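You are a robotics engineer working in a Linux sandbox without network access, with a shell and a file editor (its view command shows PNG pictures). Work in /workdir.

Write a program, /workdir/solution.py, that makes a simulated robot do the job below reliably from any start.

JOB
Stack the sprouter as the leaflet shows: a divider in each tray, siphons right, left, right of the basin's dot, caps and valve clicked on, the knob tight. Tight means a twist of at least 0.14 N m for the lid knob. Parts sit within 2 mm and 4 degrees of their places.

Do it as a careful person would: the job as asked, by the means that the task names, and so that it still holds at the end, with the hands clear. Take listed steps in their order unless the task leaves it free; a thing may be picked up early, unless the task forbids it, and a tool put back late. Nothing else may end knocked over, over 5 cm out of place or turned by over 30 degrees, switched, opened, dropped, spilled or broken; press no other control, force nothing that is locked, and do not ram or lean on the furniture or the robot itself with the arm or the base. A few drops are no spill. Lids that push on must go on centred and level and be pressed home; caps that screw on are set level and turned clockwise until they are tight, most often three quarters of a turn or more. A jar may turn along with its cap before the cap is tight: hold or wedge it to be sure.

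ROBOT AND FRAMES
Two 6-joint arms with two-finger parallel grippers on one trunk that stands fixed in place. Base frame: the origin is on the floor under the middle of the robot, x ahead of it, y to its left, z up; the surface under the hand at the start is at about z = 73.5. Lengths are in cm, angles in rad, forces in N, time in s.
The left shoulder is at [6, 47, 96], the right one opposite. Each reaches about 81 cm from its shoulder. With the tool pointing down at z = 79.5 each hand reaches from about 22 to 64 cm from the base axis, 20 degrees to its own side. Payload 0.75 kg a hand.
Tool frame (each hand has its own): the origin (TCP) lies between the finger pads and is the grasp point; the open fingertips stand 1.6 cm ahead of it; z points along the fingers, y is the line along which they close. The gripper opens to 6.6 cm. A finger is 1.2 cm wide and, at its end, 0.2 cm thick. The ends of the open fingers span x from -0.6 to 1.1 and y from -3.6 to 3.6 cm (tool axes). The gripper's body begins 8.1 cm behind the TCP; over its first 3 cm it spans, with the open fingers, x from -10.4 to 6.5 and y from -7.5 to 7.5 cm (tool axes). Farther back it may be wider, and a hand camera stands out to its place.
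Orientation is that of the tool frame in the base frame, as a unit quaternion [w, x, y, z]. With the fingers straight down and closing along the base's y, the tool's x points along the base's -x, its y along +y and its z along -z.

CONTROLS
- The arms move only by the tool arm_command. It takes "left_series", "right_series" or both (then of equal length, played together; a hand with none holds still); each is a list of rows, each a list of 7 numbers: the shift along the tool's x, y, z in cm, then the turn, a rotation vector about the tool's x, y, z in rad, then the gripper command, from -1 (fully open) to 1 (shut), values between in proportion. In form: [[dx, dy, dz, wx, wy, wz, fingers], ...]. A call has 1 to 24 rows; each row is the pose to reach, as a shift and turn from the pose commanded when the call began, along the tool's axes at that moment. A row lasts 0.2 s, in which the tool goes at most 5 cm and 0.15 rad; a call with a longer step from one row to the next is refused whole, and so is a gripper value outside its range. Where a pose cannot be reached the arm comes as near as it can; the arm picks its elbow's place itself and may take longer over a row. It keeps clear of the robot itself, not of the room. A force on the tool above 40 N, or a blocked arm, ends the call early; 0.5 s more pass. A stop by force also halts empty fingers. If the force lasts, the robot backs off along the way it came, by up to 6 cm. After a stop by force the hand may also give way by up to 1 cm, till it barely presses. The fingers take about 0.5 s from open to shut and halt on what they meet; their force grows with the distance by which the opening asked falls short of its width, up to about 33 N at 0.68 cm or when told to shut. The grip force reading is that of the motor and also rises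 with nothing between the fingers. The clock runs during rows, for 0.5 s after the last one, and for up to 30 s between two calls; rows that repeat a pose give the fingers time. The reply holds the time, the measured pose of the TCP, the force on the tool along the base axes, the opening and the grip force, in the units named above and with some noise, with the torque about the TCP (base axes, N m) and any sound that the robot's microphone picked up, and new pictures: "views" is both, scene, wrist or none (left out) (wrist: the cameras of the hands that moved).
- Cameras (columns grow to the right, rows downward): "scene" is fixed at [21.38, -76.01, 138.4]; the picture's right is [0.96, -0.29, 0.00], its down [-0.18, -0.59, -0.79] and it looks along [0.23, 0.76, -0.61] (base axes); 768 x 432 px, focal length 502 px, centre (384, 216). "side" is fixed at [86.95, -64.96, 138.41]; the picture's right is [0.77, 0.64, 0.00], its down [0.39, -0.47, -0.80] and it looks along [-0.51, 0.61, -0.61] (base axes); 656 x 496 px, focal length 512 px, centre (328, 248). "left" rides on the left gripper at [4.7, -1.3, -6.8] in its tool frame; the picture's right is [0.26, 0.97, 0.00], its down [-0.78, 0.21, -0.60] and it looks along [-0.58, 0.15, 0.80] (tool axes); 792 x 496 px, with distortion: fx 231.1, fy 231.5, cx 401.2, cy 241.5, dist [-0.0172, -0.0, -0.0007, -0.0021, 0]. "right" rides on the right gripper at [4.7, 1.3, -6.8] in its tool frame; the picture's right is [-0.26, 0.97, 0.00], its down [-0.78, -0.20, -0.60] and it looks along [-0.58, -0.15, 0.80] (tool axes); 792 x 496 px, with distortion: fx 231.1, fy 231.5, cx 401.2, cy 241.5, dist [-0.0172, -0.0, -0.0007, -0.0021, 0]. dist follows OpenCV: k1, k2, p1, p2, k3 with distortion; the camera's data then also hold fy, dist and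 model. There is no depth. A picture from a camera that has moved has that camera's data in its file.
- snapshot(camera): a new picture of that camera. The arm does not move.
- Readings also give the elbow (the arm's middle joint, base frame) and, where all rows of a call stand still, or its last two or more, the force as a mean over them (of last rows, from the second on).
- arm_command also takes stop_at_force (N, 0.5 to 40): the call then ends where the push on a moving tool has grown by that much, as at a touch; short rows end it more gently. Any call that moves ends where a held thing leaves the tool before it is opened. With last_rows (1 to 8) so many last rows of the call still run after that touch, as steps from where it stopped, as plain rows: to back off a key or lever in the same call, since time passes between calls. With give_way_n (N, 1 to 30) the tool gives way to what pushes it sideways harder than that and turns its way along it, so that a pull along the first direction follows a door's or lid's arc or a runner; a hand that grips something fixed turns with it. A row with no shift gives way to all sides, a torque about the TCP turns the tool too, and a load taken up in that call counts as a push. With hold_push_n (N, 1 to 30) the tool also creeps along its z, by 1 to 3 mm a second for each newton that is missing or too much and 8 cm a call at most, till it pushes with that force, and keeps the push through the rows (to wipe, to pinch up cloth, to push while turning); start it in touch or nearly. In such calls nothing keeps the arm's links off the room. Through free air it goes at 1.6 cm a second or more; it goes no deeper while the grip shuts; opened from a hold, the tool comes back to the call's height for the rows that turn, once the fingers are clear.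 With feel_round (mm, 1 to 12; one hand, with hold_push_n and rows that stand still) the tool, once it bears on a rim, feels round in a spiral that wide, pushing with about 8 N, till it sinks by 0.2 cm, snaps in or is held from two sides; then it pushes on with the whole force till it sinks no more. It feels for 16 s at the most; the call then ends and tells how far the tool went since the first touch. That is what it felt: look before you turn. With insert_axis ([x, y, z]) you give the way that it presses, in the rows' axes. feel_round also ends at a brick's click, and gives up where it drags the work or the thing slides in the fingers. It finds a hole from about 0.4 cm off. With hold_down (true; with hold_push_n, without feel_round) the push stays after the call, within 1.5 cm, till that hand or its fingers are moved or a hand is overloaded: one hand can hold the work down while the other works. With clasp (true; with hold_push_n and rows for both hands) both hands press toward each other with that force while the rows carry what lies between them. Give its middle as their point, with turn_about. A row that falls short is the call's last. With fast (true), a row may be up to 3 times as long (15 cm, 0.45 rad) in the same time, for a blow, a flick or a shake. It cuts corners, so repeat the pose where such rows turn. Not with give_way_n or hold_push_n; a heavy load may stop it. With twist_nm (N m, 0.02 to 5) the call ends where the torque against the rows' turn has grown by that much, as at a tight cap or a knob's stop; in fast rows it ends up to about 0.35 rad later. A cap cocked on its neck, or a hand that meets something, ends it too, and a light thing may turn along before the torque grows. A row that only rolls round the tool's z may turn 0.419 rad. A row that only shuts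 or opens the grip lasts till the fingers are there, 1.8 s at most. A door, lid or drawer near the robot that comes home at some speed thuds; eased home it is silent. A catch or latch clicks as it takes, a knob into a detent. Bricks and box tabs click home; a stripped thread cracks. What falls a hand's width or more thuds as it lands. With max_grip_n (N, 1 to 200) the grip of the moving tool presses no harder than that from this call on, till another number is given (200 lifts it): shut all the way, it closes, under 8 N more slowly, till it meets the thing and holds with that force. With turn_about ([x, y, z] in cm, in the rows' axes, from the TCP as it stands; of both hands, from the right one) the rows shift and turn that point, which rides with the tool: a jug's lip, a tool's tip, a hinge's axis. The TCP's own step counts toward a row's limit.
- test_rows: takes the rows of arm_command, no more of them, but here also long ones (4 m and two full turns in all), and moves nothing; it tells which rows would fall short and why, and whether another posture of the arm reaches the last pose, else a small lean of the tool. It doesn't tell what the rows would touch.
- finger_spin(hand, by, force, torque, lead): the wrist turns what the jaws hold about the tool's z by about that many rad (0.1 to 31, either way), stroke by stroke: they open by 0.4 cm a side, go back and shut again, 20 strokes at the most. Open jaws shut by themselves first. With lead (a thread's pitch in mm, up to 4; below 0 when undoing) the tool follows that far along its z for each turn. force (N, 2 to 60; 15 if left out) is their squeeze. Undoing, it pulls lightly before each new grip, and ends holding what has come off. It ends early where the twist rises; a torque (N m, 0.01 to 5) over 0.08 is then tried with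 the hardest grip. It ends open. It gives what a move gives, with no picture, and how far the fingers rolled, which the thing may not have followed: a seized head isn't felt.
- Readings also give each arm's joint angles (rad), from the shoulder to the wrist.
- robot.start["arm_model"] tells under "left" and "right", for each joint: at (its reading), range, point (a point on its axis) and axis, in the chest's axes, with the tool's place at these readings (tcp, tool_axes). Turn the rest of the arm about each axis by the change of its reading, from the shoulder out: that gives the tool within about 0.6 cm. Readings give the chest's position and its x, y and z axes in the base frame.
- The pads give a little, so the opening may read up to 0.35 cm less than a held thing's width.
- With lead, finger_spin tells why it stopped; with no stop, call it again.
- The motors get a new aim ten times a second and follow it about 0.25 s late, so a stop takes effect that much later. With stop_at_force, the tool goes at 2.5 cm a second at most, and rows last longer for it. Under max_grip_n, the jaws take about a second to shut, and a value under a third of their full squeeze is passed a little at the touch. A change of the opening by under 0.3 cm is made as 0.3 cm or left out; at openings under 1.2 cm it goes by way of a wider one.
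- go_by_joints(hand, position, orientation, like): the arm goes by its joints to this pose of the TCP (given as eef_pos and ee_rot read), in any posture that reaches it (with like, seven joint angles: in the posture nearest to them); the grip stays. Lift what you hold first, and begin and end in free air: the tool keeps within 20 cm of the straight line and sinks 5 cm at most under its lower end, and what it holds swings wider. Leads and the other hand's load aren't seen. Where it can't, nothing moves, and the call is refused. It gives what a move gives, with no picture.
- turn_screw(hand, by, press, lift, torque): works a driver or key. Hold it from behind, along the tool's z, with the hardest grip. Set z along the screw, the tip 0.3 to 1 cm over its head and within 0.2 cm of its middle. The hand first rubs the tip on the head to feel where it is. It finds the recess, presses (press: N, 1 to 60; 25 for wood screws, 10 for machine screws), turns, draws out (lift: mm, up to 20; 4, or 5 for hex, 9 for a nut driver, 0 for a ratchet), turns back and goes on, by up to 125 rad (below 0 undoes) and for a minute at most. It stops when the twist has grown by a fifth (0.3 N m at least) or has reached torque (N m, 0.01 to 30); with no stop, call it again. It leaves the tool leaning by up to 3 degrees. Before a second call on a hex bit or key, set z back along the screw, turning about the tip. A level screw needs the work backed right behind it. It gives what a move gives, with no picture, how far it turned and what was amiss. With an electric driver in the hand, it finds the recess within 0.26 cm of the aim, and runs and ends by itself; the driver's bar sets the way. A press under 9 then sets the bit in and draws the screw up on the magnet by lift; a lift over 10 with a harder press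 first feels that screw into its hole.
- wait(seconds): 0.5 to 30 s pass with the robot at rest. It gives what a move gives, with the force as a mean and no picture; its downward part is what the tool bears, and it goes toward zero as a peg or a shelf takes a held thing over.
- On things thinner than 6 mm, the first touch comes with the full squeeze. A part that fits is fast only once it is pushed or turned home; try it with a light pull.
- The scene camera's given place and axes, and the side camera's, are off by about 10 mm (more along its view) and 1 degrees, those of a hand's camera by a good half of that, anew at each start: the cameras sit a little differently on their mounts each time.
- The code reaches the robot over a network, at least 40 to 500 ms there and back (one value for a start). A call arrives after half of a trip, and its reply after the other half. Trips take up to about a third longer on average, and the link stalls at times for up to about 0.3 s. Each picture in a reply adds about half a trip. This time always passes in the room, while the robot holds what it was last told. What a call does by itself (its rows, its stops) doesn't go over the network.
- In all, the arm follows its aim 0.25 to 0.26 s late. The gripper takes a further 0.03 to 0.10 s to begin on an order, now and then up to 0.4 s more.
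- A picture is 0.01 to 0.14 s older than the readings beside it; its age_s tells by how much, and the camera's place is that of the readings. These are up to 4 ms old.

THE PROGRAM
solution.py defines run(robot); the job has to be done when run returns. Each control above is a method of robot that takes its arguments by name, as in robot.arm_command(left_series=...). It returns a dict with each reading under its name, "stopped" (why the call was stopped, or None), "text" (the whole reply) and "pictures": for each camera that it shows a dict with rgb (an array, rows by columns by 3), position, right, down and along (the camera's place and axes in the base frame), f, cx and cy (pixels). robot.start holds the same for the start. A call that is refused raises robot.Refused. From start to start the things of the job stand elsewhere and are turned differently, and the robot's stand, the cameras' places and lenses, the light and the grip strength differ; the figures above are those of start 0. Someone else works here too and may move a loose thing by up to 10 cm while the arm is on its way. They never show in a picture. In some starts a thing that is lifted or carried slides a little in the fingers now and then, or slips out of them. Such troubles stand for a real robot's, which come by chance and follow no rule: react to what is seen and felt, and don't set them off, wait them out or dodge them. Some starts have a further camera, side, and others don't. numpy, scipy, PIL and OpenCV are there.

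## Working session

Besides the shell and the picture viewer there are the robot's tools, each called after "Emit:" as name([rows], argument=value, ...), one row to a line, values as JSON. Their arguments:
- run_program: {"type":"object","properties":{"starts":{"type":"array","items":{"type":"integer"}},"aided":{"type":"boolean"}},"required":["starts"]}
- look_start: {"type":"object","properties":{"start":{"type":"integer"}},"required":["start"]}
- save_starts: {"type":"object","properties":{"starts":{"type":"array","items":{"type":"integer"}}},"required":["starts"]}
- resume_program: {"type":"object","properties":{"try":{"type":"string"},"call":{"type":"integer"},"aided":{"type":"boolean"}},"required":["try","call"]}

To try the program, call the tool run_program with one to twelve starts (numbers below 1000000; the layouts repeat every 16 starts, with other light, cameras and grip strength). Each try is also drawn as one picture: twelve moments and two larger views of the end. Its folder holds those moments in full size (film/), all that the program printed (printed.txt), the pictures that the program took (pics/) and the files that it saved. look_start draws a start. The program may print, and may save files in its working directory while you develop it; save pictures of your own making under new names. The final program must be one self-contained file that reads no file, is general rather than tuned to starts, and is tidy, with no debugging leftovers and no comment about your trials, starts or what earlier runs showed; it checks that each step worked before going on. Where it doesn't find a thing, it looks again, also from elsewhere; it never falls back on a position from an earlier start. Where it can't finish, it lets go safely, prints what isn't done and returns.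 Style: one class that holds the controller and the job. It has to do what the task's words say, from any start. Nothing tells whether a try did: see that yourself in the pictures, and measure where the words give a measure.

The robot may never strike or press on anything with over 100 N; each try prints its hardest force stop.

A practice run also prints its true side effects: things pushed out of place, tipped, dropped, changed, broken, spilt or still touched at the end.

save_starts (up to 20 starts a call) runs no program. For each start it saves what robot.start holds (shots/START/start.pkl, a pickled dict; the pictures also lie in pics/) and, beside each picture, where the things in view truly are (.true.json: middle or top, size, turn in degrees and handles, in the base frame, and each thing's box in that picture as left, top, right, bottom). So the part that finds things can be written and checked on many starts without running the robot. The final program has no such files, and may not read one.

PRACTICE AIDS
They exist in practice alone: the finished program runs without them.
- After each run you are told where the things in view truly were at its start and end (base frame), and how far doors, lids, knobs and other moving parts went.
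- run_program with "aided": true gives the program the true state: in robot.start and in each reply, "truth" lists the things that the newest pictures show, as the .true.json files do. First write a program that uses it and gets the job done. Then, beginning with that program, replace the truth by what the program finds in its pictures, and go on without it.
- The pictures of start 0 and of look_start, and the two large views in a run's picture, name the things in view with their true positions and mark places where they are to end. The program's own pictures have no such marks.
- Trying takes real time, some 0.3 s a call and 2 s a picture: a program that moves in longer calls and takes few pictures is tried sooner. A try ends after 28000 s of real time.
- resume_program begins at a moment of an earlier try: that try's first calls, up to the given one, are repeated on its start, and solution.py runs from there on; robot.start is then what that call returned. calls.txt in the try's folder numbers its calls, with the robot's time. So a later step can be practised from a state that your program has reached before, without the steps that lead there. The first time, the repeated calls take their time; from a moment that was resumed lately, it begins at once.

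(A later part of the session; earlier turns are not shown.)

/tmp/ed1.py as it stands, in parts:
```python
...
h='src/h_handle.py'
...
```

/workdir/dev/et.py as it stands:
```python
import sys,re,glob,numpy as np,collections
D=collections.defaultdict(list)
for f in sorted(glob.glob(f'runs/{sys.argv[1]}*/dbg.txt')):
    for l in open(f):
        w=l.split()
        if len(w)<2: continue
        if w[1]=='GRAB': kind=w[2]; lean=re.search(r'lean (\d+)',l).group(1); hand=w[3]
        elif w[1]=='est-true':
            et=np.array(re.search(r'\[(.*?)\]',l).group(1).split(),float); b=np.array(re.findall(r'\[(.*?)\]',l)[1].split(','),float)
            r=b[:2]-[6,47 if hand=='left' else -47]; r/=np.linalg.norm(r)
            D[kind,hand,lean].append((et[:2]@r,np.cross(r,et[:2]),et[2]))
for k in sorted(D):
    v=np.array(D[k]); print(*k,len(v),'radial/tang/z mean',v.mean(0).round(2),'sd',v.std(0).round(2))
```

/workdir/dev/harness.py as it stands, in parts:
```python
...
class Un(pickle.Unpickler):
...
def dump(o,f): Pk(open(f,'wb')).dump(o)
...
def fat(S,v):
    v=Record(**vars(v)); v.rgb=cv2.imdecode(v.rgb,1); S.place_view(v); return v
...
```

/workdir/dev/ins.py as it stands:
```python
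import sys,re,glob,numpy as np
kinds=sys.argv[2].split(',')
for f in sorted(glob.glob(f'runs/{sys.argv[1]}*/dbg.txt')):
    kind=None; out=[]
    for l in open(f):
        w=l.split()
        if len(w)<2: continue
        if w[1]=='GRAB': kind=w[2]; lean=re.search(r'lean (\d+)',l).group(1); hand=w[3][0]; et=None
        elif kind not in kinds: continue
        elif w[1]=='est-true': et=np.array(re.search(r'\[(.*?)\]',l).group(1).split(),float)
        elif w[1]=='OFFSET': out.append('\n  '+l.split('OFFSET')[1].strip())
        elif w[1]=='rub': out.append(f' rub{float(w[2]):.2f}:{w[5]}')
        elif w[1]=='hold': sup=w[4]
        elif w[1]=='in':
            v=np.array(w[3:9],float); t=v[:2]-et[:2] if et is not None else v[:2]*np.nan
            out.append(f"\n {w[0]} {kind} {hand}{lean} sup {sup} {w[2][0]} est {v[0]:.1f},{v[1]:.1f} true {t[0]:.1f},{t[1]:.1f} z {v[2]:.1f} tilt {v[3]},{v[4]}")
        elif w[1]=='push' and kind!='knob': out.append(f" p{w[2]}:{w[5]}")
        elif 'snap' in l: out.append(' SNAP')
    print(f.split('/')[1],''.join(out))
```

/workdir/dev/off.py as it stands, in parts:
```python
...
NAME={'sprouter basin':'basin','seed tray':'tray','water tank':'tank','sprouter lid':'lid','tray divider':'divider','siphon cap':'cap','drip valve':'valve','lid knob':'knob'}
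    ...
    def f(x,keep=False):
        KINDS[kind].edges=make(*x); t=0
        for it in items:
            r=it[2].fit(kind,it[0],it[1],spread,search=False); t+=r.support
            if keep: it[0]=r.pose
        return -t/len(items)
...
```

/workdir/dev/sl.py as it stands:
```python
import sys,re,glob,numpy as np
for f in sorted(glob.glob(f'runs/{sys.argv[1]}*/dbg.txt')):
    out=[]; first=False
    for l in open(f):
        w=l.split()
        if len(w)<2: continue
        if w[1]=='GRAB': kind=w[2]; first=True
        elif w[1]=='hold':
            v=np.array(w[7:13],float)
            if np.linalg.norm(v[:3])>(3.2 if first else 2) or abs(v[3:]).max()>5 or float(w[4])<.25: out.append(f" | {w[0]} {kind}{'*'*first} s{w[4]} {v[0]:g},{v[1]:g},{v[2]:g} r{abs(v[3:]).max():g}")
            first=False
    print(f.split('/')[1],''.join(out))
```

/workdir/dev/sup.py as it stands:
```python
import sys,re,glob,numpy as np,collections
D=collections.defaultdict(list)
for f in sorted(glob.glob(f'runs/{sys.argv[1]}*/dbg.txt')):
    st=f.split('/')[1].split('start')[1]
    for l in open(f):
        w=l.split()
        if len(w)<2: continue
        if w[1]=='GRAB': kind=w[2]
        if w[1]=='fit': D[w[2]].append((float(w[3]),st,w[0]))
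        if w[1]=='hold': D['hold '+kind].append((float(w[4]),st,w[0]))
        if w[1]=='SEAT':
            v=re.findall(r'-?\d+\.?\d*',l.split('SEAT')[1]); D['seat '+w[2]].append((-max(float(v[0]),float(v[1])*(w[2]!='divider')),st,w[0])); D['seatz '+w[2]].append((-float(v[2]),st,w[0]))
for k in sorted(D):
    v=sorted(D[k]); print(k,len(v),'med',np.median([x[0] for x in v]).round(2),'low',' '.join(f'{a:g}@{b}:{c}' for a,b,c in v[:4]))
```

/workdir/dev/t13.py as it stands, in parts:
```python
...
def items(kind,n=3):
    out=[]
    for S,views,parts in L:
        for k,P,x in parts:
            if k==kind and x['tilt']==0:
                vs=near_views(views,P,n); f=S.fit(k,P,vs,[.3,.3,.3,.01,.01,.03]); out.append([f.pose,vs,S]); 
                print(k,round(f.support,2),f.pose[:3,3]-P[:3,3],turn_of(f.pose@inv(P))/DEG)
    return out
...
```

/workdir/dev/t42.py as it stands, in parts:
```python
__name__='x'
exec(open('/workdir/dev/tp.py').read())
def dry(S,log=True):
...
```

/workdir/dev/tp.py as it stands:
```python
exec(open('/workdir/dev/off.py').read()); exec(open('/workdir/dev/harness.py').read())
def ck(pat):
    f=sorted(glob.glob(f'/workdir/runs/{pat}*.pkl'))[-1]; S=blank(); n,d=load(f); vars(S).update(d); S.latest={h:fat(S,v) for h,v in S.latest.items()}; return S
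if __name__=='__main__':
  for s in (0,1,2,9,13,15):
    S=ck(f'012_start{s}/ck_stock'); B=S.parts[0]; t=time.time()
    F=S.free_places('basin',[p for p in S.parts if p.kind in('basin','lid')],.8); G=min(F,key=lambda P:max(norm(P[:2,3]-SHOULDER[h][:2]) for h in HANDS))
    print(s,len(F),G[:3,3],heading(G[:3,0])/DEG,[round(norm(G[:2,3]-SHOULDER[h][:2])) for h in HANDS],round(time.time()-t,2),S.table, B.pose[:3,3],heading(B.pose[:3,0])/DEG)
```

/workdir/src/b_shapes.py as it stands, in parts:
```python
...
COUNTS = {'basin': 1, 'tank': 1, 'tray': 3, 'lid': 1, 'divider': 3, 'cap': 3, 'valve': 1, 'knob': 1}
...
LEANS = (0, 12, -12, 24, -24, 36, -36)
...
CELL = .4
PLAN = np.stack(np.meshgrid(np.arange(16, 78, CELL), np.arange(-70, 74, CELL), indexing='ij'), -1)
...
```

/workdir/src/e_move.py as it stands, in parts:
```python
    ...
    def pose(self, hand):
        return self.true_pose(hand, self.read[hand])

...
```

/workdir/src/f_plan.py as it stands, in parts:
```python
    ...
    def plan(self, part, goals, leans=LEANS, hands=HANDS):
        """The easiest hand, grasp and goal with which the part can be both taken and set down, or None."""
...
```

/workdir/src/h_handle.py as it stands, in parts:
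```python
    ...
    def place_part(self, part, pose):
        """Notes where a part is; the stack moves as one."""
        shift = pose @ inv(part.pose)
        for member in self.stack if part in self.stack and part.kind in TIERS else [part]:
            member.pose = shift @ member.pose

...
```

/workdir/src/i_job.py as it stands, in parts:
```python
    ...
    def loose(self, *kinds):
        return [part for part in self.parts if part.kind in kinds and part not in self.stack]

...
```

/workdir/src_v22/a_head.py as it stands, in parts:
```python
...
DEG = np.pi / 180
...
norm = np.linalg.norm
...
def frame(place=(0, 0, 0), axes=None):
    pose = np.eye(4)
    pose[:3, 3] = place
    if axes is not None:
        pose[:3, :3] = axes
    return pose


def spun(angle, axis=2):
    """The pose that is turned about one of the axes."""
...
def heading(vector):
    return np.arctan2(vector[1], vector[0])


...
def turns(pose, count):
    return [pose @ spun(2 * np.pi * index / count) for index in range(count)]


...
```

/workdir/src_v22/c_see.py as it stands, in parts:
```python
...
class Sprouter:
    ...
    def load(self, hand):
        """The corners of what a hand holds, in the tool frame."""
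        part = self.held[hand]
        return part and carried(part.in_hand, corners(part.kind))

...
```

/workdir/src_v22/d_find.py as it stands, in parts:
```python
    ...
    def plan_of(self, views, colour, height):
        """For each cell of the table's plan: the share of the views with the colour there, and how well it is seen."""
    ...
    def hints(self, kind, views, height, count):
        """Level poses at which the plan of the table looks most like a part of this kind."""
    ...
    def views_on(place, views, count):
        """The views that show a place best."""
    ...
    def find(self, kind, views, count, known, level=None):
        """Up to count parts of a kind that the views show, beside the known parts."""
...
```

View /workdir/runs/023_start29/film.png

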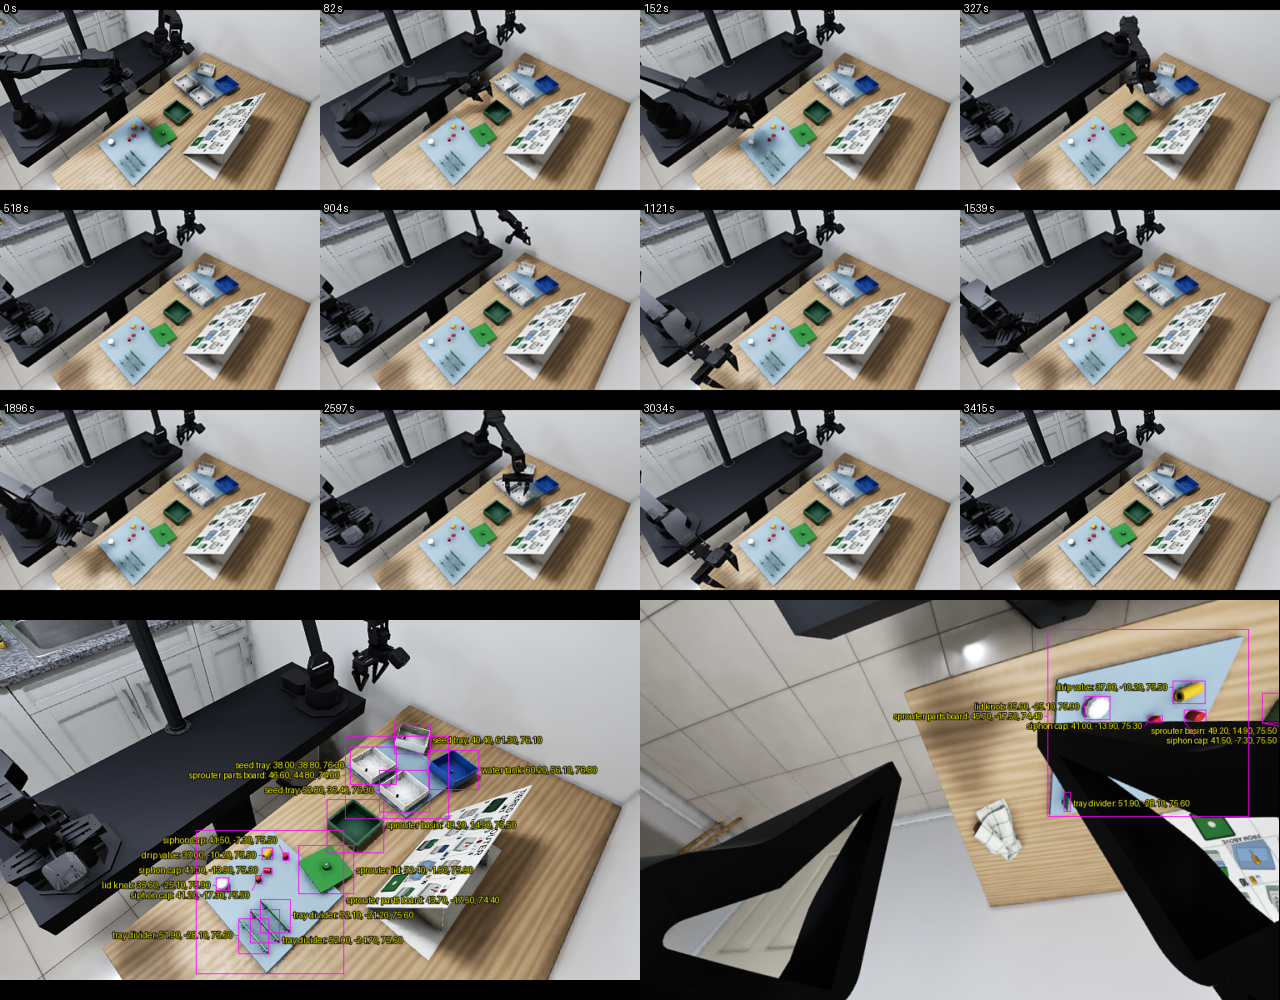

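```bash
cd /workdir && export OMP_NUM_THREADS=1 OPENBLAS_NUM_THREADS=1 && cat >> dev/tp.py <<'E'
def views_of(S,run,lo=0,hi=1e9):
    out=[]
    with open(f'/workdir/runs/{run}/views.pkl','rb') as f:
        while True:
            try: v=Un(f).load()
            except EOFError: break
            if v.n>hi: break
            if v.n>=lo: out.append(fat(S,v))
    return out
E
cat > dev/t44.py <<'E'
__name__='x'
exec(open('/workdir/dev/tp.py').read())
S=ck('023_start29/ck_stock'); V=views_of(S,'023_start29',0,38); print(len(V),S.gains)
for p in S.parts: print(p.kind,p.pose[:3,3],round(getattr(p,'score',0),2))
known=[p for p in S.parts if p.kind in('basin','tank')]
H=S.hints('tray',V,S.table+2.5,15); print([h[:2,3].round(1).tolist() for h in H])
r=S.find('tray',V,3,known); print([(f.pose[:3,3],round(f.score,2),round(f.support,2)) for f in S.last_fits])
share,seen=S.plan_of(V,'white',S.table+2.5)
im=np.vstack([np.dstack([S.top*80,S.ground*40,S.foreign*255]),np.dstack([share*255]*3)]).clip(0,255).astype(np.uint8)
im=cv2.resize(im[::-1,::-1],None,fx=2.2,fy=2.2,interpolation=0)
W=S.views_on(np.array([40.4,61.3,76]),V,2)
r=np.vstack([cv2.resize(v.rgb[:,:,::-1],None,fx=.68,fy=.68) for v in W]); h=max(len(r),len(im))
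cv2.imwrite('v/a.png',np.hstack([np.pad(im,((0,h-len(im)),(0,0),(0,0))),np.pad(r,((0,h-len(r)),(0,0),(0,0)))]))
E
python3 dev/t44.py
```

```text
26 {'left': array([0.92, 0.94, 0.96]), 'right': array([1.05, 1.03, 1.  ])}
basin [49.26 14.9  75.54] 0
tank [59.97 56.13 76.97] 0.5
tray [38.   38.85 76.43] 0.66
tray [52.79 36.48 76.38] 0.66
lid [52.54 -1.7  75.93] 0.74
divider [ 52.03 -28.1   75.64] 0.59
divider [ 52.23 -21.2   75.46] 0.53
divider [ 52.15 -24.6   75.66] 0.51
cap [41.6  -7.31 75.46] 0.63
cap [ 41.36 -17.3   75.47] 0.62
cap [ 41.19 -13.79  75.26] 0.56
valve [ 37.11 -10.17  75.64] 0.69
knob [ 35.75 -25.03  75.86] 0.63
tray [45.  0.  0.] 0
[[38.4, 38.8], [52.8, 36.4], [67.2, 15.2], [39.2, 45.6], [67.2, 1.6], [54.8, 42.8], [67.2, 24.8], [52.4, -43.6]]
[(array([38.  , 38.85, 76.43]), np.float64(0.66), np.float64(0.67)), (array([52.79, 36.48, 76.38]), np.float64(0.66), np.float64(0.67)), (array([66.61, 15.25, 74.79]), np.float64(0.06), np.float64(0.09)), (array([38.93, 44.75, 76.34]), np.float64(0.19), np.float64(0.23)), (array([66.02,  2.44, 74.87]), np.float64(0.06), np.float64(0.12)), (array([53.96, 43.34, 76.12]), np.float64(0.11), np.float64(0.18)), (array([66.75, 26.56, 75.11]), np.float64(0.05), np.float64(0.07))]
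```

View /workdir/v/a.png

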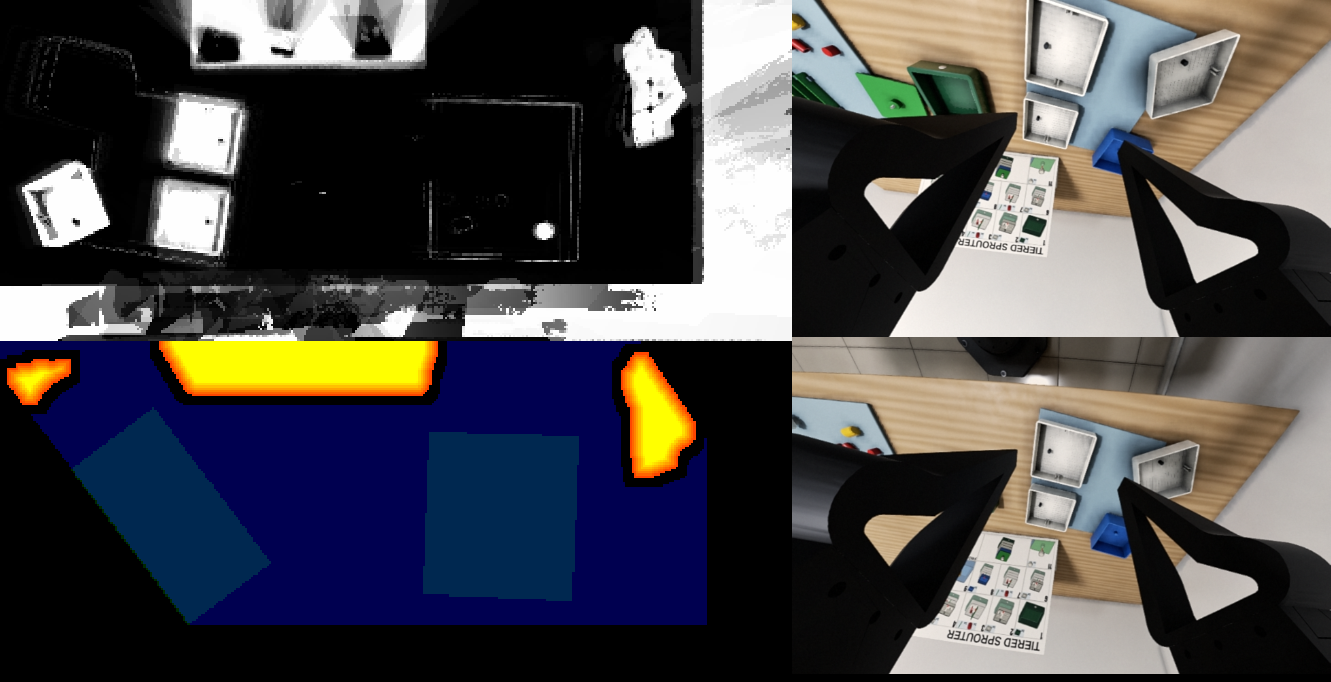

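```bash
cd /workdir && export OMP_NUM_THREADS=1 OPENBLAS_NUM_THREADS=1 && cat > dev/t45.py <<'E'
__name__='x'
exec(open('/workdir/dev/tp.py').read())
M={}
for d in sorted(glob.glob('runs/02[0235-9]_*')):
    run=d[5:]
    fs=glob.glob(d+'/ck_stock*')
    if not fs: continue
    S=ck(run+'/ck_stock'); n=int(fs[0].split('ck_stock_')[1].split('_')[0]); V=views_of(S,run,0,n)
    M[run]=(S.plan_of(V,'wood',S.table),S.plan_of(V,'board',S.table+1),S.top,S.ground,[(p.kind,p.pose) for p in S.parts])
pickle.dump(M,open('dev/maps.pkl','wb'))
ims=[]
for run,((w,ws),(b,bs),top,ground,_) in M.items():
    im=np.dstack([b*255,w*160,(w>.85)*255]).astype(np.uint8); im[cv2.morphologyEx(np.float32(top>0),cv2.MORPH_GRADIENT,np.ones((2,2)))>0]=255
    im=np.ascontiguousarray(im[::-1,::-1]); cv2.putText(im,run,(150,150),0,.4,(255,255,255)); ims.append(im)
while len(ims)%4: ims.append(0*im)
cv2.imwrite('v/a.png',np.vstack([np.hstack(ims[i:i+4]) for i in range(0,len(ims),4)]))
E
python3 dev/t45.py
```

```text
(no output)
```

View /workdir/v/a.png

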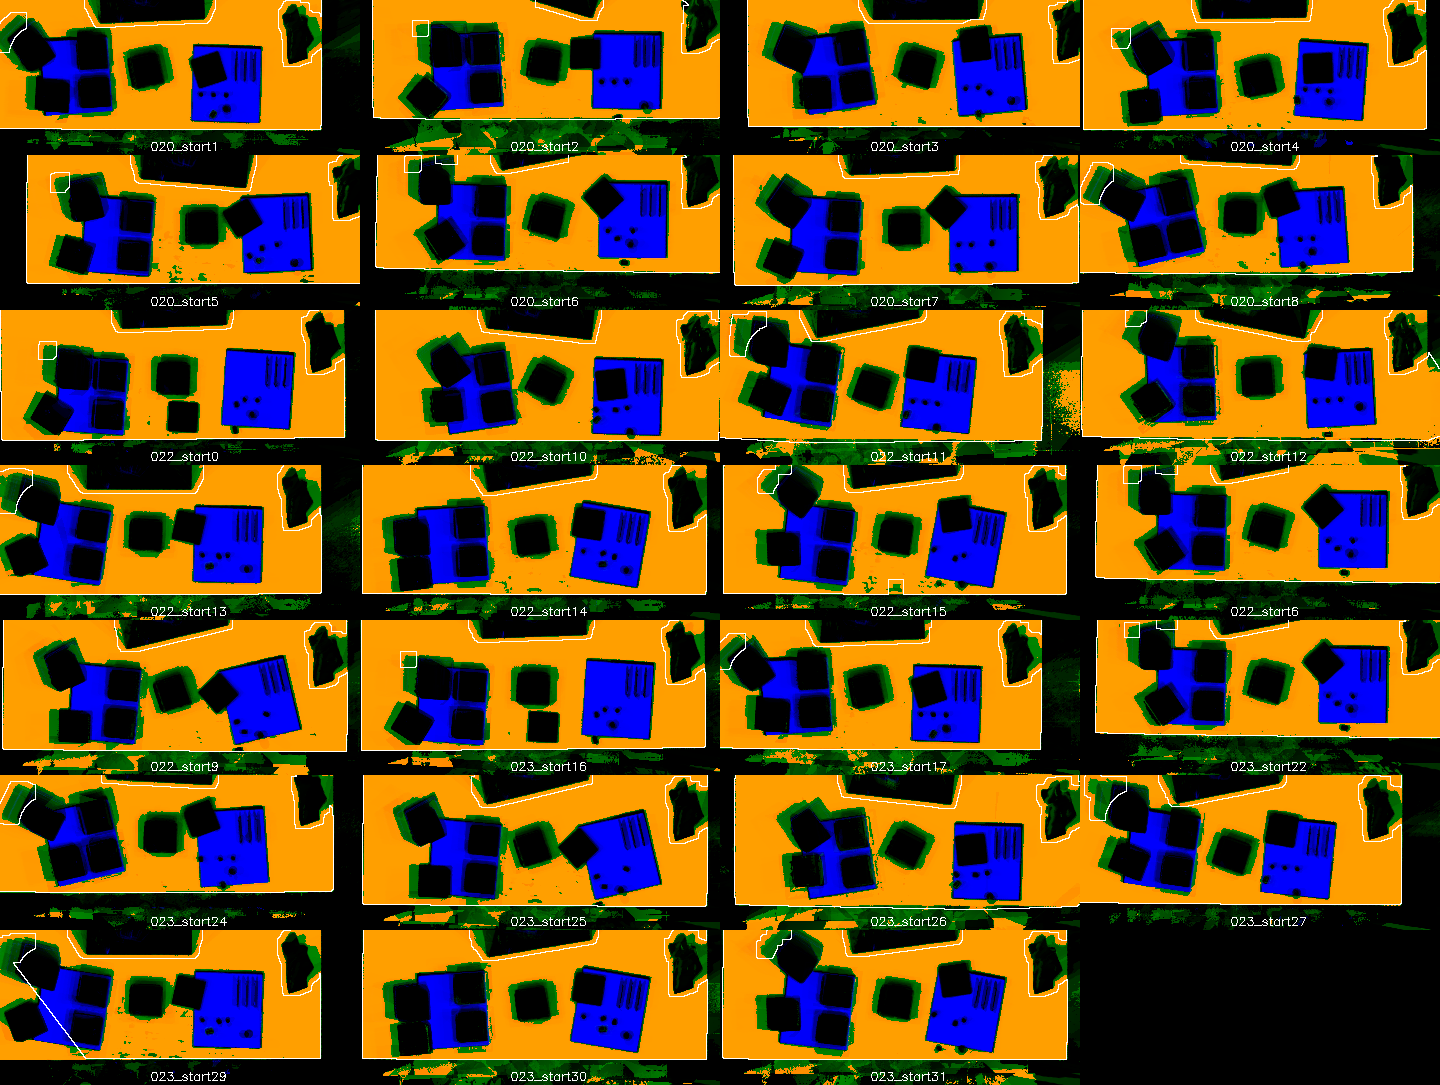

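```bash
cd /workdir && export OMP_NUM_THREADS=1 OPENBLAS_NUM_THREADS=1 && cat > dev/t46.py <<'E'
__name__='x'
exec(open('/workdir/dev/tp.py').read())
M=pickle.load(open('dev/maps.pkl','rb'))
def patches(mask, reach, area):
    count, labels = cv2.connectedComponents(cv2.dilate(mask, np.ones((reach, reach))))
    cells = (cv2.findNonZero(mask * (labels == label)) for label in range(1, count))
    return [patch for patch in cells if len(patch) * CELL ** 2 > area]
col=int(round(72/CELL))
for run,((w,ws),(b,bs),top,ground,_) in M.items():
    wood=np.uint8(w>.85); out=[]
    for k in (5,9):
        P=np.vstack(patches(cv2.erode(wood,np.ones((k,k))),1,200))
        for f in (cv2.convexHull,lambda P:cv2.boxPoints(cv2.minAreaRect(P)).round().astype(np.int32)):
            t=np.zeros(w.shape,np.float32); cv2.fillConvexPoly(t,f(P),1); t=cv2.dilate(t,np.ones((k,k)))
            out+=[PLAN[t[:,col].argmax(),0,0],t.sum()*CELL**2/100]
        out.append(cv2.minAreaRect(P)[2])
    print(run,np.array(out))
E
python3 dev/t46.py
```

```text
020_start1 [26.   66.87 26.   66.98  0.   26.   65.74 26.   66.98 90.  ]
020_start2 [30.   65.37 30.   66.62 90.   30.4  65.12 30.4  66.07 90.  ]
020_start3 [27.2  66.96 27.2  67.46  0.   27.2  66.96 27.2  67.46 90.  ]
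020_start4 [26.   71.3  26.   71.34 90.   26.   70.24 26.   71.34  0.  ]
020_start5 [26.4  68.61 26.4  68.73 90.   26.4  68.18 26.4  68.73 90.  ]
020_start6 [31.6  62.86 30.8  64.95 90.   31.6  62.91 30.8  64.95 90.  ]
020_start7 [26.   70.75 25.6  72.31 90.   26.   70.44 25.6  72.31 90.  ]
020_start8 [30.   62.46 30.   63.94 90.   30.8  61.84 30.8  62.87 90.  ]
022_start0 [26.   70.34 25.6  72.1  90.   26.   70.18 26.   71.58 89.58]
022_start10 [25.6  72.07 25.6  72.1  90.   25.6  71.04 25.6  72.1  90.  ]
022_start11 [25.2  68.13 24.8  68.73 90.   25.6  66.13 25.6  67.7  90.  ]
022_start12 [26.   72.53 25.6  75.04  0.   26.   72.14 25.6  75.04  0.  ]
022_start13 [26.   65.76 26.   66.98 90.   26.   56.25 26.   66.98  0.  ]
022_start14 [26.   70.37 26.   71.55 90.   26.   70.21 26.   71.55 90.  ]
022_start15 [26.   71.11 26.   71.34 90.   26.   70.08 26.   71.34 90.  ]
022_start6 [31.6  62.9  30.8  64.95  0.   31.6  62.93 30.8  64.95 90.  ]
022_start9 [25.6  72.32 25.2  72.86 90.   25.6  72.25 25.2  72.86 90.  ]
023_start16 [26.   70.38 25.6  72.1  90.   26.   70.18 25.6  72.1  90.  ]
023_start17 [26.   66.8  26.   66.98  0.   26.   65.68 26.   66.98 90.  ]
023_start22 [31.6  62.89 30.8  64.95 90.   31.6  62.88 30.8  64.95 90.  ]
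023_start24 [30.8  61.86 30.8  63.06  0.   30.8  56.91 31.2  62.8  89.75]
023_start25 [25.6  72.28 25.2  72.86 90.   25.6  71.2  25.6  72.34  0.29]
023_start26 [24.4  73.38 24.   74.52 90.   25.6  72.08 25.2  72.86 90.  ]
023_start27 [26.   66.69 26.   66.98 90.   26.   65.5  26.   66.98 90.  ]
023_start29 [26.4  57.32 26.4  66.25  0.   26.4  55.98 26.4  66.25 90.  ]
023_start30 [26.   71.58 26.   71.76 90.   26.   70.39 26.   71.76 90.  ]
023_start31 [26.   71.59 26.   71.76 90.   26.   70.55 26.   71.76 90.  ]
```

```bash
cd /workdir && export OMP_NUM_THREADS=1 OPENBLAS_NUM_THREADS=1 && cat > dev/t47.py <<'E'
__name__='x'
exec(open('/workdir/dev/tp.py').read())
S=ck('023_start27/ck_cap3')
for p in S.parts: print(p.kind,p.pose[:3,3],round(heading(p.pose[:3,0])/DEG))
d=min(S.loose('divider'),key=lambda p:-p.pose[1,3]); tray=S.stack[1]; P0=tray.pose.copy()
for leans in (LEANS,LEANS+(46,-46)):
 for dy in (-1,0,1,2):
  out=[]
  for yaw in (-16,-8,0,8,16,24):
    for dz in (0,6.2):
      S.place_part(tray,frame((0,dy,dz))@P0@spun(yaw*DEG))
      p=S.plan(d,turns(tray.pose@frame((0,0,-.1)),2),leans)
      out.append(f'{np.arccos(-(p.goal@p.grasp.pose)[2,2])/DEG:.0f}({p.cost:.0f})' if p else '-')
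    out.append('|')
  print(dy,' '.join(out))
E
python3 dev/t47.py
```

```text
basin [34.16 10.9  75.56] -91
tank [60.69 52.37 76.81] 83
tray [34.16 10.9  78.86] -91
tray [42.3  52.35 76.45] 69
tray [54.   32.58 76.37] -98
lid [55.24 -6.98 76.23] 80
divider [ 50.64 -17.7   75.71] 84
divider [ 50.4  -21.27  75.66] 84
divider [ 49.85 -24.78  75.93] 84
cap [34.09  8.1  78.91] -61
cap [40.59 -8.14 75.55] 0
cap [ 40.06 -13.12  75.55] 0
valve [ 33.57 -21.07  75.99] 90
knob [ 30.62 -13.06  75.92] 0
-1 - - | - - | 36(5) 36(5) | 24(3) 24(3) | 24(2) 24(2) | 24(2) 24(2) |
0 - - | - - | - - | 36(4) 36(4) | 24(2) 24(3) | 24(2) 24(2) |
1 - - | - - | - - | 36(5) 36(5) | 24(4) 36(4) | 24(2) 24(3) |
2 - - | - - | - - | - - | 36(4) 36(4) | 24(4) 36(4) |
-1 - - | - - | 36(5) 36(5) | 24(3) 24(3) | 24(2) 24(2) | 24(2) 24(2) |
0 - - | - - | - - | 36(4) 36(4) | 24(2) 24(3) | 24(2) 24(2) |
1 - - | - - | - - | 36(5) 36(5) | 24(4) 36(4) | 24(2) 24(3) |
2 - - | - - | - - | - 46(21) | 36(4) 36(4) | 24(4) 36(4) |
```

```bash
cd /workdir && export OMP_NUM_THREADS=1 OPENBLAS_NUM_THREADS=1 && cat > dev/t48.py <<'E'
__name__='x'
exec(open('/workdir/dev/tp.py').read())
for d in sorted(glob.glob('runs/02[023]_*')):
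    try: M=load(d+'/moves.pkl')
    except Exception: continue
    fit=[l.strip() for l in open(d+'/dbg.txt') if 'fit basin/2' in l]
    for m in M:
        if m[-1]=='basin': print(d[5:],m[0],m[1],m[8],[f.split(':')[1] for f in fit if int(f.split()[0])>m[0]][:1])
E
python3 dev/t48.py; for s in 22 25 30 31 17 24 26 16; do grep -c "in False" runs/023_start$s/dbg.txt; done; python3 dev/sl.py 023;  python3 dev/ins.py 023 cap,valve,knob | grep -v "SNAP\|knob . *T" | grep -v "knob.* T "
```

```text
020_start1 47 left [ 3.5  2.6 -1.6  0.1  0.2  1.3] [' 0.7 0 0.4 0 0 0.5']
020_start2 50 right [ 2.6 -4.7 -2.   0.1  0.  -1.2] [' 0.8 -0.1 0 0 0 -0.7']
020_start3 51 right [ 8.3 -4.9 -1.7 -0.2 -0.1 -2. ] [' 1 0 -0.6 0 0 -0.6']
020_start3 65 right [ 7.6 -4.8 -1.8 -0.1 -0.1 -2.4] [' 0.2 -0.2 -0.7 0 0 -0.4']
020_start4 47 left [ 5.5  4.4 -1.8  0.1 -0.   1.6] [' 0.4 0.3 -0.4 0 0 0.6']
020_start5 58 right [ 6.6 -4.4 -2.2 -0.3  0.  -1.7] [' 0.9 0.2 -0.2 0 0 -0.8']
020_start6 51 right [ 5.7 -2.5 -2.2  0.1 -0.1 -1.2] [' 0.8 0 -0.2 0 0 -0.6']
020_start7 48 right [ 5.3 -3.5 -1.4 -0.4  0.2 -2.3] [' 0.5 -0.7 -0.6 0 0 -0.8']
020_start8 47 left [ 6.1  3.2 -1.7  0.4 -0.1  1.2] [' -0.3 -0.1 -0.2 0 0 0.2']
022_start0 65 left [ 6.3  4.6 -2.5 -0.  -0.2  0.9] [' 0.4 -0.2 0.1 0 0 0.4']
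022_start10 49 right [ 3.3 -4.  -1.7 -0.   0.1 -1.5] [' 1.5 0.2 -0.4 0 0 -0.8']
022_start11 51 left [ 3.1  1.6 -1.7  0.3 -0.1  0.6] [' -0.2 0.5 -0.5 0 0 0.2']
022_start12 52 left [ 5.4  3.3 -1.1  0.1 -0.   1.4] [' 0.6 -0.7 -0.3 0 0 0.1']
022_start13 50 left [ 3.1  3.6 -2.1  0.4 -0.1  1.1] [' -0.5 0.4 -0.8 0 0 0.4']
022_start14 49 left [ 5.5  3.2 -1.9  0.1  0.1  1.7] [' 0 0.1 -0.4 0 0 0.3']
022_start15 48 left [ 4.2  2.1 -1.9  0.1 -0.   0.4] [' -0.4 0.3 -0.3 0 0 0']
022_start6 66 left [ 5.9  5.3 -1.6 -0.  -0.1  1.6] [' 0.9 0.7 0 0 0 0.7']
022_start9 50 left [ 6.1  3.1 -1.6  0.   0.1  1.7] [' 0 0.6 -0.5 0 0 0.6']
023_start16 66 left [ 3.2  2.6 -0.9  0.4  0.1  1. ] [' 0.5 0.2 -0.1 0 0 0.3']
023_start17 50 left [ 3.   3.  -2.2  0.1  0.   1.4] [' 0.8 0.1 0.2 0 0 0.5']
023_start22 50 right [ 1.5 -5.4 -1.2 -0.1  0.2 -0.7] [' -0.1 -0.5 0.1 0 0 -0.4']
023_start24 53 left [ 5.6  3.4 -2.1 -0.   0.   0.7] [' 0.1 0 0.7 0 0 0.1']
023_start25 50 left [ 4.1  3.1 -1.4  0.4  0.   1.7] [' 1 0.2 -0.4 0 0 0.6']
023_start26 48 right [ 5.1 -3.  -1.2 -0.2  0.1 -2.1] [' 0.8 -0.3 -0.3 0 0 -0.7']
023_start27 57 left [ 5.3  7.7 -2.1  0.3  0.1 -0.7] [' 0.3 0.5 -0.8 0 0 -0.9']
023_start30 50 left [ 6.   4.8 -1.4 -0.1 -0.2  1.7] [' 0.6 0 0.3 0 0 0.6']
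023_start31 50 left [ 4.   4.  -2.2  0.1 -0.1  0.8] [' 0 -0.1 -0.4 0 0 0.2']
023_start31 200 left [ 4.3  4.6 -2.3  0.2  0.2  1.6] [' -0.3 0.2 -0.3 0 0 0.5']
0
0
0
1
0
0
0
0
023_start16  | 292 tray s0.67 -1.9,0,9.8 r1.5 | 365 tank s0.70 -1.1,0,4.4 r1.1
023_start17 
023_start22  | 144 cap s0.48 0,0,3.2 r0.2 | 169 divider s0.82 0.2,0,3.9 r0.7
023_start24 
023_start25  | 109 cap* s0.34 2.9,0,-1.5 r1.2 | 148 tray s0.63 -1,0,3.6 r0.7 | 417 lid s0.88 -0.1,0,4.7 r4.4
023_start26  | 85 cap s0.67 1.5,0,-1.9 r0.4 | 159 cap s0.29 1.3,0,-1.6 r1.6
023_start27 
023_start29 
023_start30  | 86 cap* s0.47 -1.9,0,-3 r0.1 | 164 tray s0.72 -0.3,0,4.1 r0.1 | 311 tray s0.52 0.4,0,2.2 r3.1
023_start31  | 141 valve s0.52 -1,0,3 r1 | 180 tray s0.79 0.1,0,4.9 r0.1 | 298 tray s0.64 0,0,5.5 r0.2 | 351 divider s0.64 2.4,0,1.6 r1.3 | 475 valve* s0.50 0.6,0,-3.8 r2.1
023_start16 
023_start17  rub0.20:-4.4
023_start22 
023_start24  rub0.20:-3.5
023_start25  rub0.20:-6.9
023_start26 
023_start27  rub0.20:0.3
 137 cap l12 sup 0.45 F est 3.5,-1.0 true 5.1,-1.2 z 8.9 tilt 0.1,-0.7
023_start29 
023_start30  rub0.20:-7
023_start31 
```

```bash
cd /workdir && grep -n "GRAB\|MISHAP\|SEARCH" runs/023_start31/dbg.txt | head -16 | cut -c1-170; sed -n '/^122 GRAB/,/^15[0-9] /p' runs/023_start27/dbg.txt | cut -c1-150; python3 dev/et.py 023; python3 dev/sup.py 023
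```

```text
3:43 GRAB basin left [48.5  3.2 75.6] lean 0 to [33.6 -0.4 75.6]
10:62 GRAB cap right [ 43.9 -11.9  75.3] lean 0 to [ 46.4 -22.8  75.4]
18:78 GRAB cap right [ 46.7 -22.7  75.3] lean 45 to [ 36.8 -25.2  75.6]
26:95 GRAB cap right [ 40.2 -20.8  75.4] lean 0 to [ 40.  -18.8  75.4]
34:113 GRAB cap right [ 39.9 -18.6  75.3] lean 45 to [ 46.4 -23.6  75.6]
41:131 GRAB valve right [ 30.2 -14.1  74.9] lean 45 to [ 36.8 -30.   75.6]
49:152 GRAB valve right [ 36.7 -29.9  75.5] lean 45 to [ 36.8 -30.   76. ]
56:169 GRAB tray left [37.8 28.5 76.4] lean 0 to [34.   0.1 78.9]
61:178 MISHAP Mishap('the basin is not where it was')
64:188 SEARCH basin True [41.3  0.4 75.5] [-0.01  0.01  1.  ] [([41.1, 0.7, 75.5], 0)]
66:191 GRAB basin left [41.2  0.5 75.6] lean 0 to [33.6 -0.4 75.6]
72:207 GRAB tray left [37.8 28.4 76.4] lean 0 to [34.2  0.1 78.9]
86:232 GRAB cap right [ 41.5 -23.7  75.4] lean 0 to [34.2 -2.7 78.9]
102:256 GRAB divider right [ 51.8 -29.1  75.6] lean 12 to [34.2  0.1 78.7]
118:283 GRAB tray left [52.6 26.8 76.3] lean 0 to [34.1  0.1 82. ]
138:315 GRAB cap right [ 36.8 -25.1  75.4] lean 0 to [33.9  3.  82. ]
122 GRAB cap left [41.1 -3.  75.4] lean 12 to [34.1  8.2 79. ]
124   fit cap/1 0.78 seen 1.0: 0.8 -0.6 -1.3 0
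125   miss -0.6 0.1 1.2 -0.3 -0.2 0.2
127   hold w 1.48 0.50 seen 0.7: 0.3 0 0.4 0 -1 0
129   fit tray/2 0.75 seen 2.0: -0.1 -0.6 -1 0 -0.1 -0.1
129   hold w 1.48 0.54 seen 0.8: -0.1 0 0.1 0 -0.4 0
131   hold w 1.48 0.45 seen 0.8: 0 0 0.1 0 0.1 0
131   fit tray/2 0.56 seen 1.5: -0.2 -0.1 0.1 0 0 0
131   est-true [-1.6  0.2 -0.4] base [33.9, 11.0, 78.8] -91.0 0
131   hover 3.1 -1.8 21.1 -1 -0.9 0.1
137   rub 0.2 1 -1.4 0.3 0 -0.3 -0.1 F [-0.6, 0.9, 9.9]
137   in False 3.5 -1 8.9 0.1 -0.7 -0.6 F [-0.6, 0.9, 9.9]
140   fit tray/2 0.78 seen 2.0: 0.3 0 0.2 0 0 0
140   hold w 1.48 0.51 seen 0.8: 0 0 0 0 0 0
142   hold w 1.48 0.44 seen 0.8: 0.1 0 -0.2 0 -0.1 0
142   fit tray/2 0.65 seen 1.5: 0 0 0.1 0 0 0
142   est-true [ 0.   0.9 -0.4] base [34.0, 11.0, 78.8] -91.0 0
142   hover 3.8 -5.1 25.1 -1.8 -1.4 -0.1
148   in True 0.6 -0.1 -2.3 0.3 0.4 -0.1 F [-3.1, 6.7, 13.5]
149   push 10 -0.1 0.1 0 0 0 0 F [-2.4, 3.3, 9.4]
150   push 16 0 0.1 0.1 0.1 -0.1 0 F [0.2, 0.8, 10.2]
cap left 12 2 radial/tang/z mean [-0.92 -0.29 -0.4 ] sd [0.21 0.85 0.  ]
cap right 0 21 radial/tang/z mean [-0.07  0.24 -0.53] sd [0.38 0.57 0.63]
cap right 12 2 radial/tang/z mean [ 0.87 -0.25 -0.5 ] sd [0.31 0.49 0.3 ]
cap right 24 1 radial/tang/z mean [-1.25 -0.09 -0.2 ] sd [0. 0. 0.]
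divider right 0 4 radial/tang/z mean [ 0.01 -0.2  -1.55] sd [0.12 0.53 1.25]
divider right 12 18 radial/tang/z mean [-0.04 -0.45 -0.9 ] sd [0.46 0.48 0.33]
divider right 13 1 radial/tang/z mean [-0.16  1.06 -2.2 ] sd [0. 0. 0.]
divider right 24 1 radial/tang/z mean [-0.32 -0.8  -1.4 ] sd [0. 0. 0.]
knob right 0 5 radial/tang/z mean [ 0.02  0.07 -0.22] sd [0.52 0.41 0.67]
knob right 12 1 radial/tang/z mean [-0.31  0.52  0.8 ] sd [0. 0. 0.]
knob right 24 2 radial/tang/z mean [-0.17  0.1  -0.25] sd [0.5  0.12 0.25]
lid left 12 1 radial/tang/z mean [-0.92 -0.4  -0.4 ] sd [0. 0. 0.]
lid right 0 3 radial/tang/z mean [ 0.35  0.1  -0.3 ] sd [0.37 0.21 0.08]
lid right 1 1 radial/tang/z mean [-1.05  0.77 -0.9 ] sd [0. 0. 0.]
lid right 12 1 radial/tang/z mean [-0.23  0.22  0.  ] sd [0. 0. 0.]
lid right 24 1 radial/tang/z mean [-0.   -0.36 -0.8 ] sd [0. 0. 0.]
lid right 7 1 radial/tang/z mean [-0.38  0.82 -1.4 ] sd [0. 0. 0.]
tank left 0 3 radial/tang/z mean [-0.18 -0.01 -0.63] sd [0.29 0.35 0.21]
tank left 1 1 radial/tang/z mean [0.21 0.34 0.  ] sd [0. 0. 0.]
tank left 7 3 radial/tang/z mean [-0.25 -0.11 -0.47] sd [0.46 0.52 0.5 ]
tank left 9 1 radial/tang/z mean [-0.9  -0.75 -0.3 ] sd [0. 0. 0.]
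tray left 0 23 radial/tang/z mean [-0.36  0.   -0.53] sd [0.59 0.48 0.55]
tray left 12 1 radial/tang/z mean [-0.2 -0.1 -0.3] sd [0. 0. 0.]
tray left 8 1 radial/tang/z mean [-0.4 -0.7 -0.2] sd [0. 0. 0.]
tray left 9 1 radial/tang/z mean [-0.65 -0.32  0.5 ] sd [0. 0. 0.]
valve right 0 6 radial/tang/z mean [ 0.25  0.38 -0.95] sd [0.26 0.24 0.68]
valve right 12 2 radial/tang/z mean [ 0.06 -0.31 -0.8 ] sd [0.09 0.18 0.1 ]
basin/1 11 med 0.53 low 0.03@27:45 0.47@25:45 0.48@24:45 0.5@17:43
basin/2 31 med 0.54 low 0.17@31:178 0.4@25:43 0.41@17:41 0.42@22:121
basin/3 2 med 0.12 low 0.11@27:50 0.14@31:188
cap/1 42 med 0.68 low 0.41@26:59 0.41@31:97 0.45@24:69 0.48@16:80
cap/2 60 med 0.55 low 0.01@25:233 0.35@26:74 0.35@30:80 0.38@24:67
cap/3 1 med 0.01 low 0.01@25:237
divider/1 24 med 0.66 low 0.39@30:356 0.5@17:268 0.53@26:174 0.53@31:343
divider/2 48 med 0.62 low 0.45@30:375 0.49@30:275 0.49@30:354 0.5@24:327
divider/3 11 med 0.61 low 0.53@27:182 0.58@27:190 0.6@27:194 0.61@27:162
hold cap 111 med 0.46 low 0.29@26:159 0.29@26:64 0.29@30:334 0.31@30:188
hold divider 72 med 0.81 low 0.57@31:267 0.63@31:424 0.64@31:351 0.64@31:422
hold knob 24 med 0.37 low 0.3@17:364 0.3@17:367 0.32@17:369 0.33@31:524
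hold lid 26 med 0.86 low 0.6@26:386 0.6@26:390 0.62@26:388 0.78@22:379
hold tank 24 med 0.69 low 0.53@25:368 0.54@25:370 0.54@31:450 0.56@17:300
hold tray 79 med 0.71 low 0.52@24:276 0.52@30:311 0.56@25:297 0.57@24:128
hold valve 50 med 0.46 low 0.33@22:87 0.34@22:88 0.34@31:158 0.36@16:101
knob/1 8 med 0.48 low 0.41@16:431 0.45@22:398 0.47@17:360 0.47@31:517
knob/2 16 med 0.42 low 0.39@22:416 0.39@31:533 0.4@22:395 0.41@16:451
lid/1 9 med 0.87 low 0.8@31:493 0.83@16:404 0.84@30:429 0.85@26:383
lid/2 41 med 0.77 low 0.59@26:381 0.62@26:407 0.63@17:381 0.63@31:513
seat divider 24 med -0.6 low -1.1@17:145 -0.9@17:284 -0.9@24:259 -0.9@26:193
seat knob 8 med -0.15 low -0.3@26:417 -0.2@17:381 -0.2@22:416 -0.2@24:424
seat lid 8 med -1.1 low -2.4@30:446 -1.2@16:424 -1.1@24:399 -1.1@25:426
seat tank 8 med -0.9 low -1.9@22:342 -1.2@31:461 -1.1@24:353 -0.9@16:373
seat tray 25 med -0.8 low -1.6@22:201 -1.2@16:226 -1.2@22:131 -1.1@16:149
seatz divider 24 med 1.1 low -0.3@22:252 -0.1@25:205 0.2@25:281 0.3@16:276
seatz knob 8 med 0.95 low 0@31:533 0.4@30:468 0.7@24:424 0.9@25:449
seatz lid 8 med 0.75 low -1.5@26:396 0@16:424 0.1@22:392 0.7@25:426
seatz tank 8 med 0.5 low -0.6@30:398 -0@26:353 0.4@22:342 0.5@16:373
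seatz tray 25 med 0.3 low -1.5@17:167 -1.4@22:131 -0.6@30:322 -0.4@30:243
tank/1 8 med 0.72 low 0.65@24:334 0.68@22:323 0.71@16:359 0.71@17:290
tank/2 40 med 0.68 low 0.54@26:388 0.55@17:312 0.56@30:398 0.59@26:353
tray/1 26 med 0.76 low 0.69@24:121 0.7@22:184 0.7@22:258 0.71@25:140
tray/2 200 med 0.68 low 0.45@31:245 0.46@31:398 0.47@22:182 0.47@25:368
valve/1 22 med 0.6 low 0.41@22:79 0.49@27:71 0.5@16:112 0.5@25:123
valve/2 32 med 0.56 low 0.32@26:96 0.36@31:152 0.39@17:63 0.39@30:134/workdir/dev/et.py:11: DeprecationWarning: Arrays of 2-dimensional vectors are deprecated. Use arrays of 3-dimensional vectors instead. (deprecated in NumPy 2.0)
  D[kind,hand,lean].append((et[:2]@r,np.cross(r,et[:2]),et[2]))
```

```bash
cd /workdir && export OMP_NUM_THREADS=1 OPENBLAS_NUM_THREADS=1 && cat > dev/t49.py <<'E'
__name__='x'
exec(open('/workdir/dev/tp.py').read())
for d in sorted(glob.glob('runs/02[0235-9]_*')):
    prev=None
    with open(d+'/views.pkl','rb') as f:
        known=[]
        while True:
            try: v=Un(f).load()
            except EOFError: break
            for t in v.truth or []:
                if t['name'] not in NAME: continue
                c=np.array(t['centre']); k=NAME[t['name']]
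                same=[o for o in known if o[0]==k and norm(o[1]-c)<1.5]
                if same: same[0][2]=v.n; continue
                if sum(o[0]==k for o in known)>=COUNTS[k] and c[2]<77.2 and v.load is None and norm(v.read[:2,3]-c[:2])>0:
                    o=min((o for o in known if o[0]==k),key=lambda o:(v.n-o[2]>12)*100+norm(o[1]-c)+100*(o[2]>=v.n))
                    grabbed=any(f'GRAB {k}' in l and v.n-22<int(l.split()[0])<=v.n-2 for l in open(d+'/dbg.txt'))
                    if not grabbed: print(d[5:],k,'calls',o[2],v.n,o[1],'->',c,v.hand,v.read[:3,3].round(0))
                known.append([k,c,v.n])
E
python3 dev/t49.py | cut -c1-150 | awk '{k=$1; n[k]++; if (n[k]<=2) print}'
```

```text
020_start5 tray calls 140 141 [36.9 19.9 76.3] -> [39.2 24.7 76.3] left [37. 26. 82.]
020_start6 tray calls 300 303 [ 39.1 -10.4  94.8] -> [ 41.2 -26.   76.3] right [ 42. -29.  80.]
022_start10 cap calls 310 313 [ 39.1 -32.9  75.5] -> [ 38.7 -38.2  75.5] right [ 42. -27.  81.]
022_start6 basin calls 42 43 [50.7 -0.7 75.5] -> [58.4  2.  75.5] right [49. -6. 81.]
```

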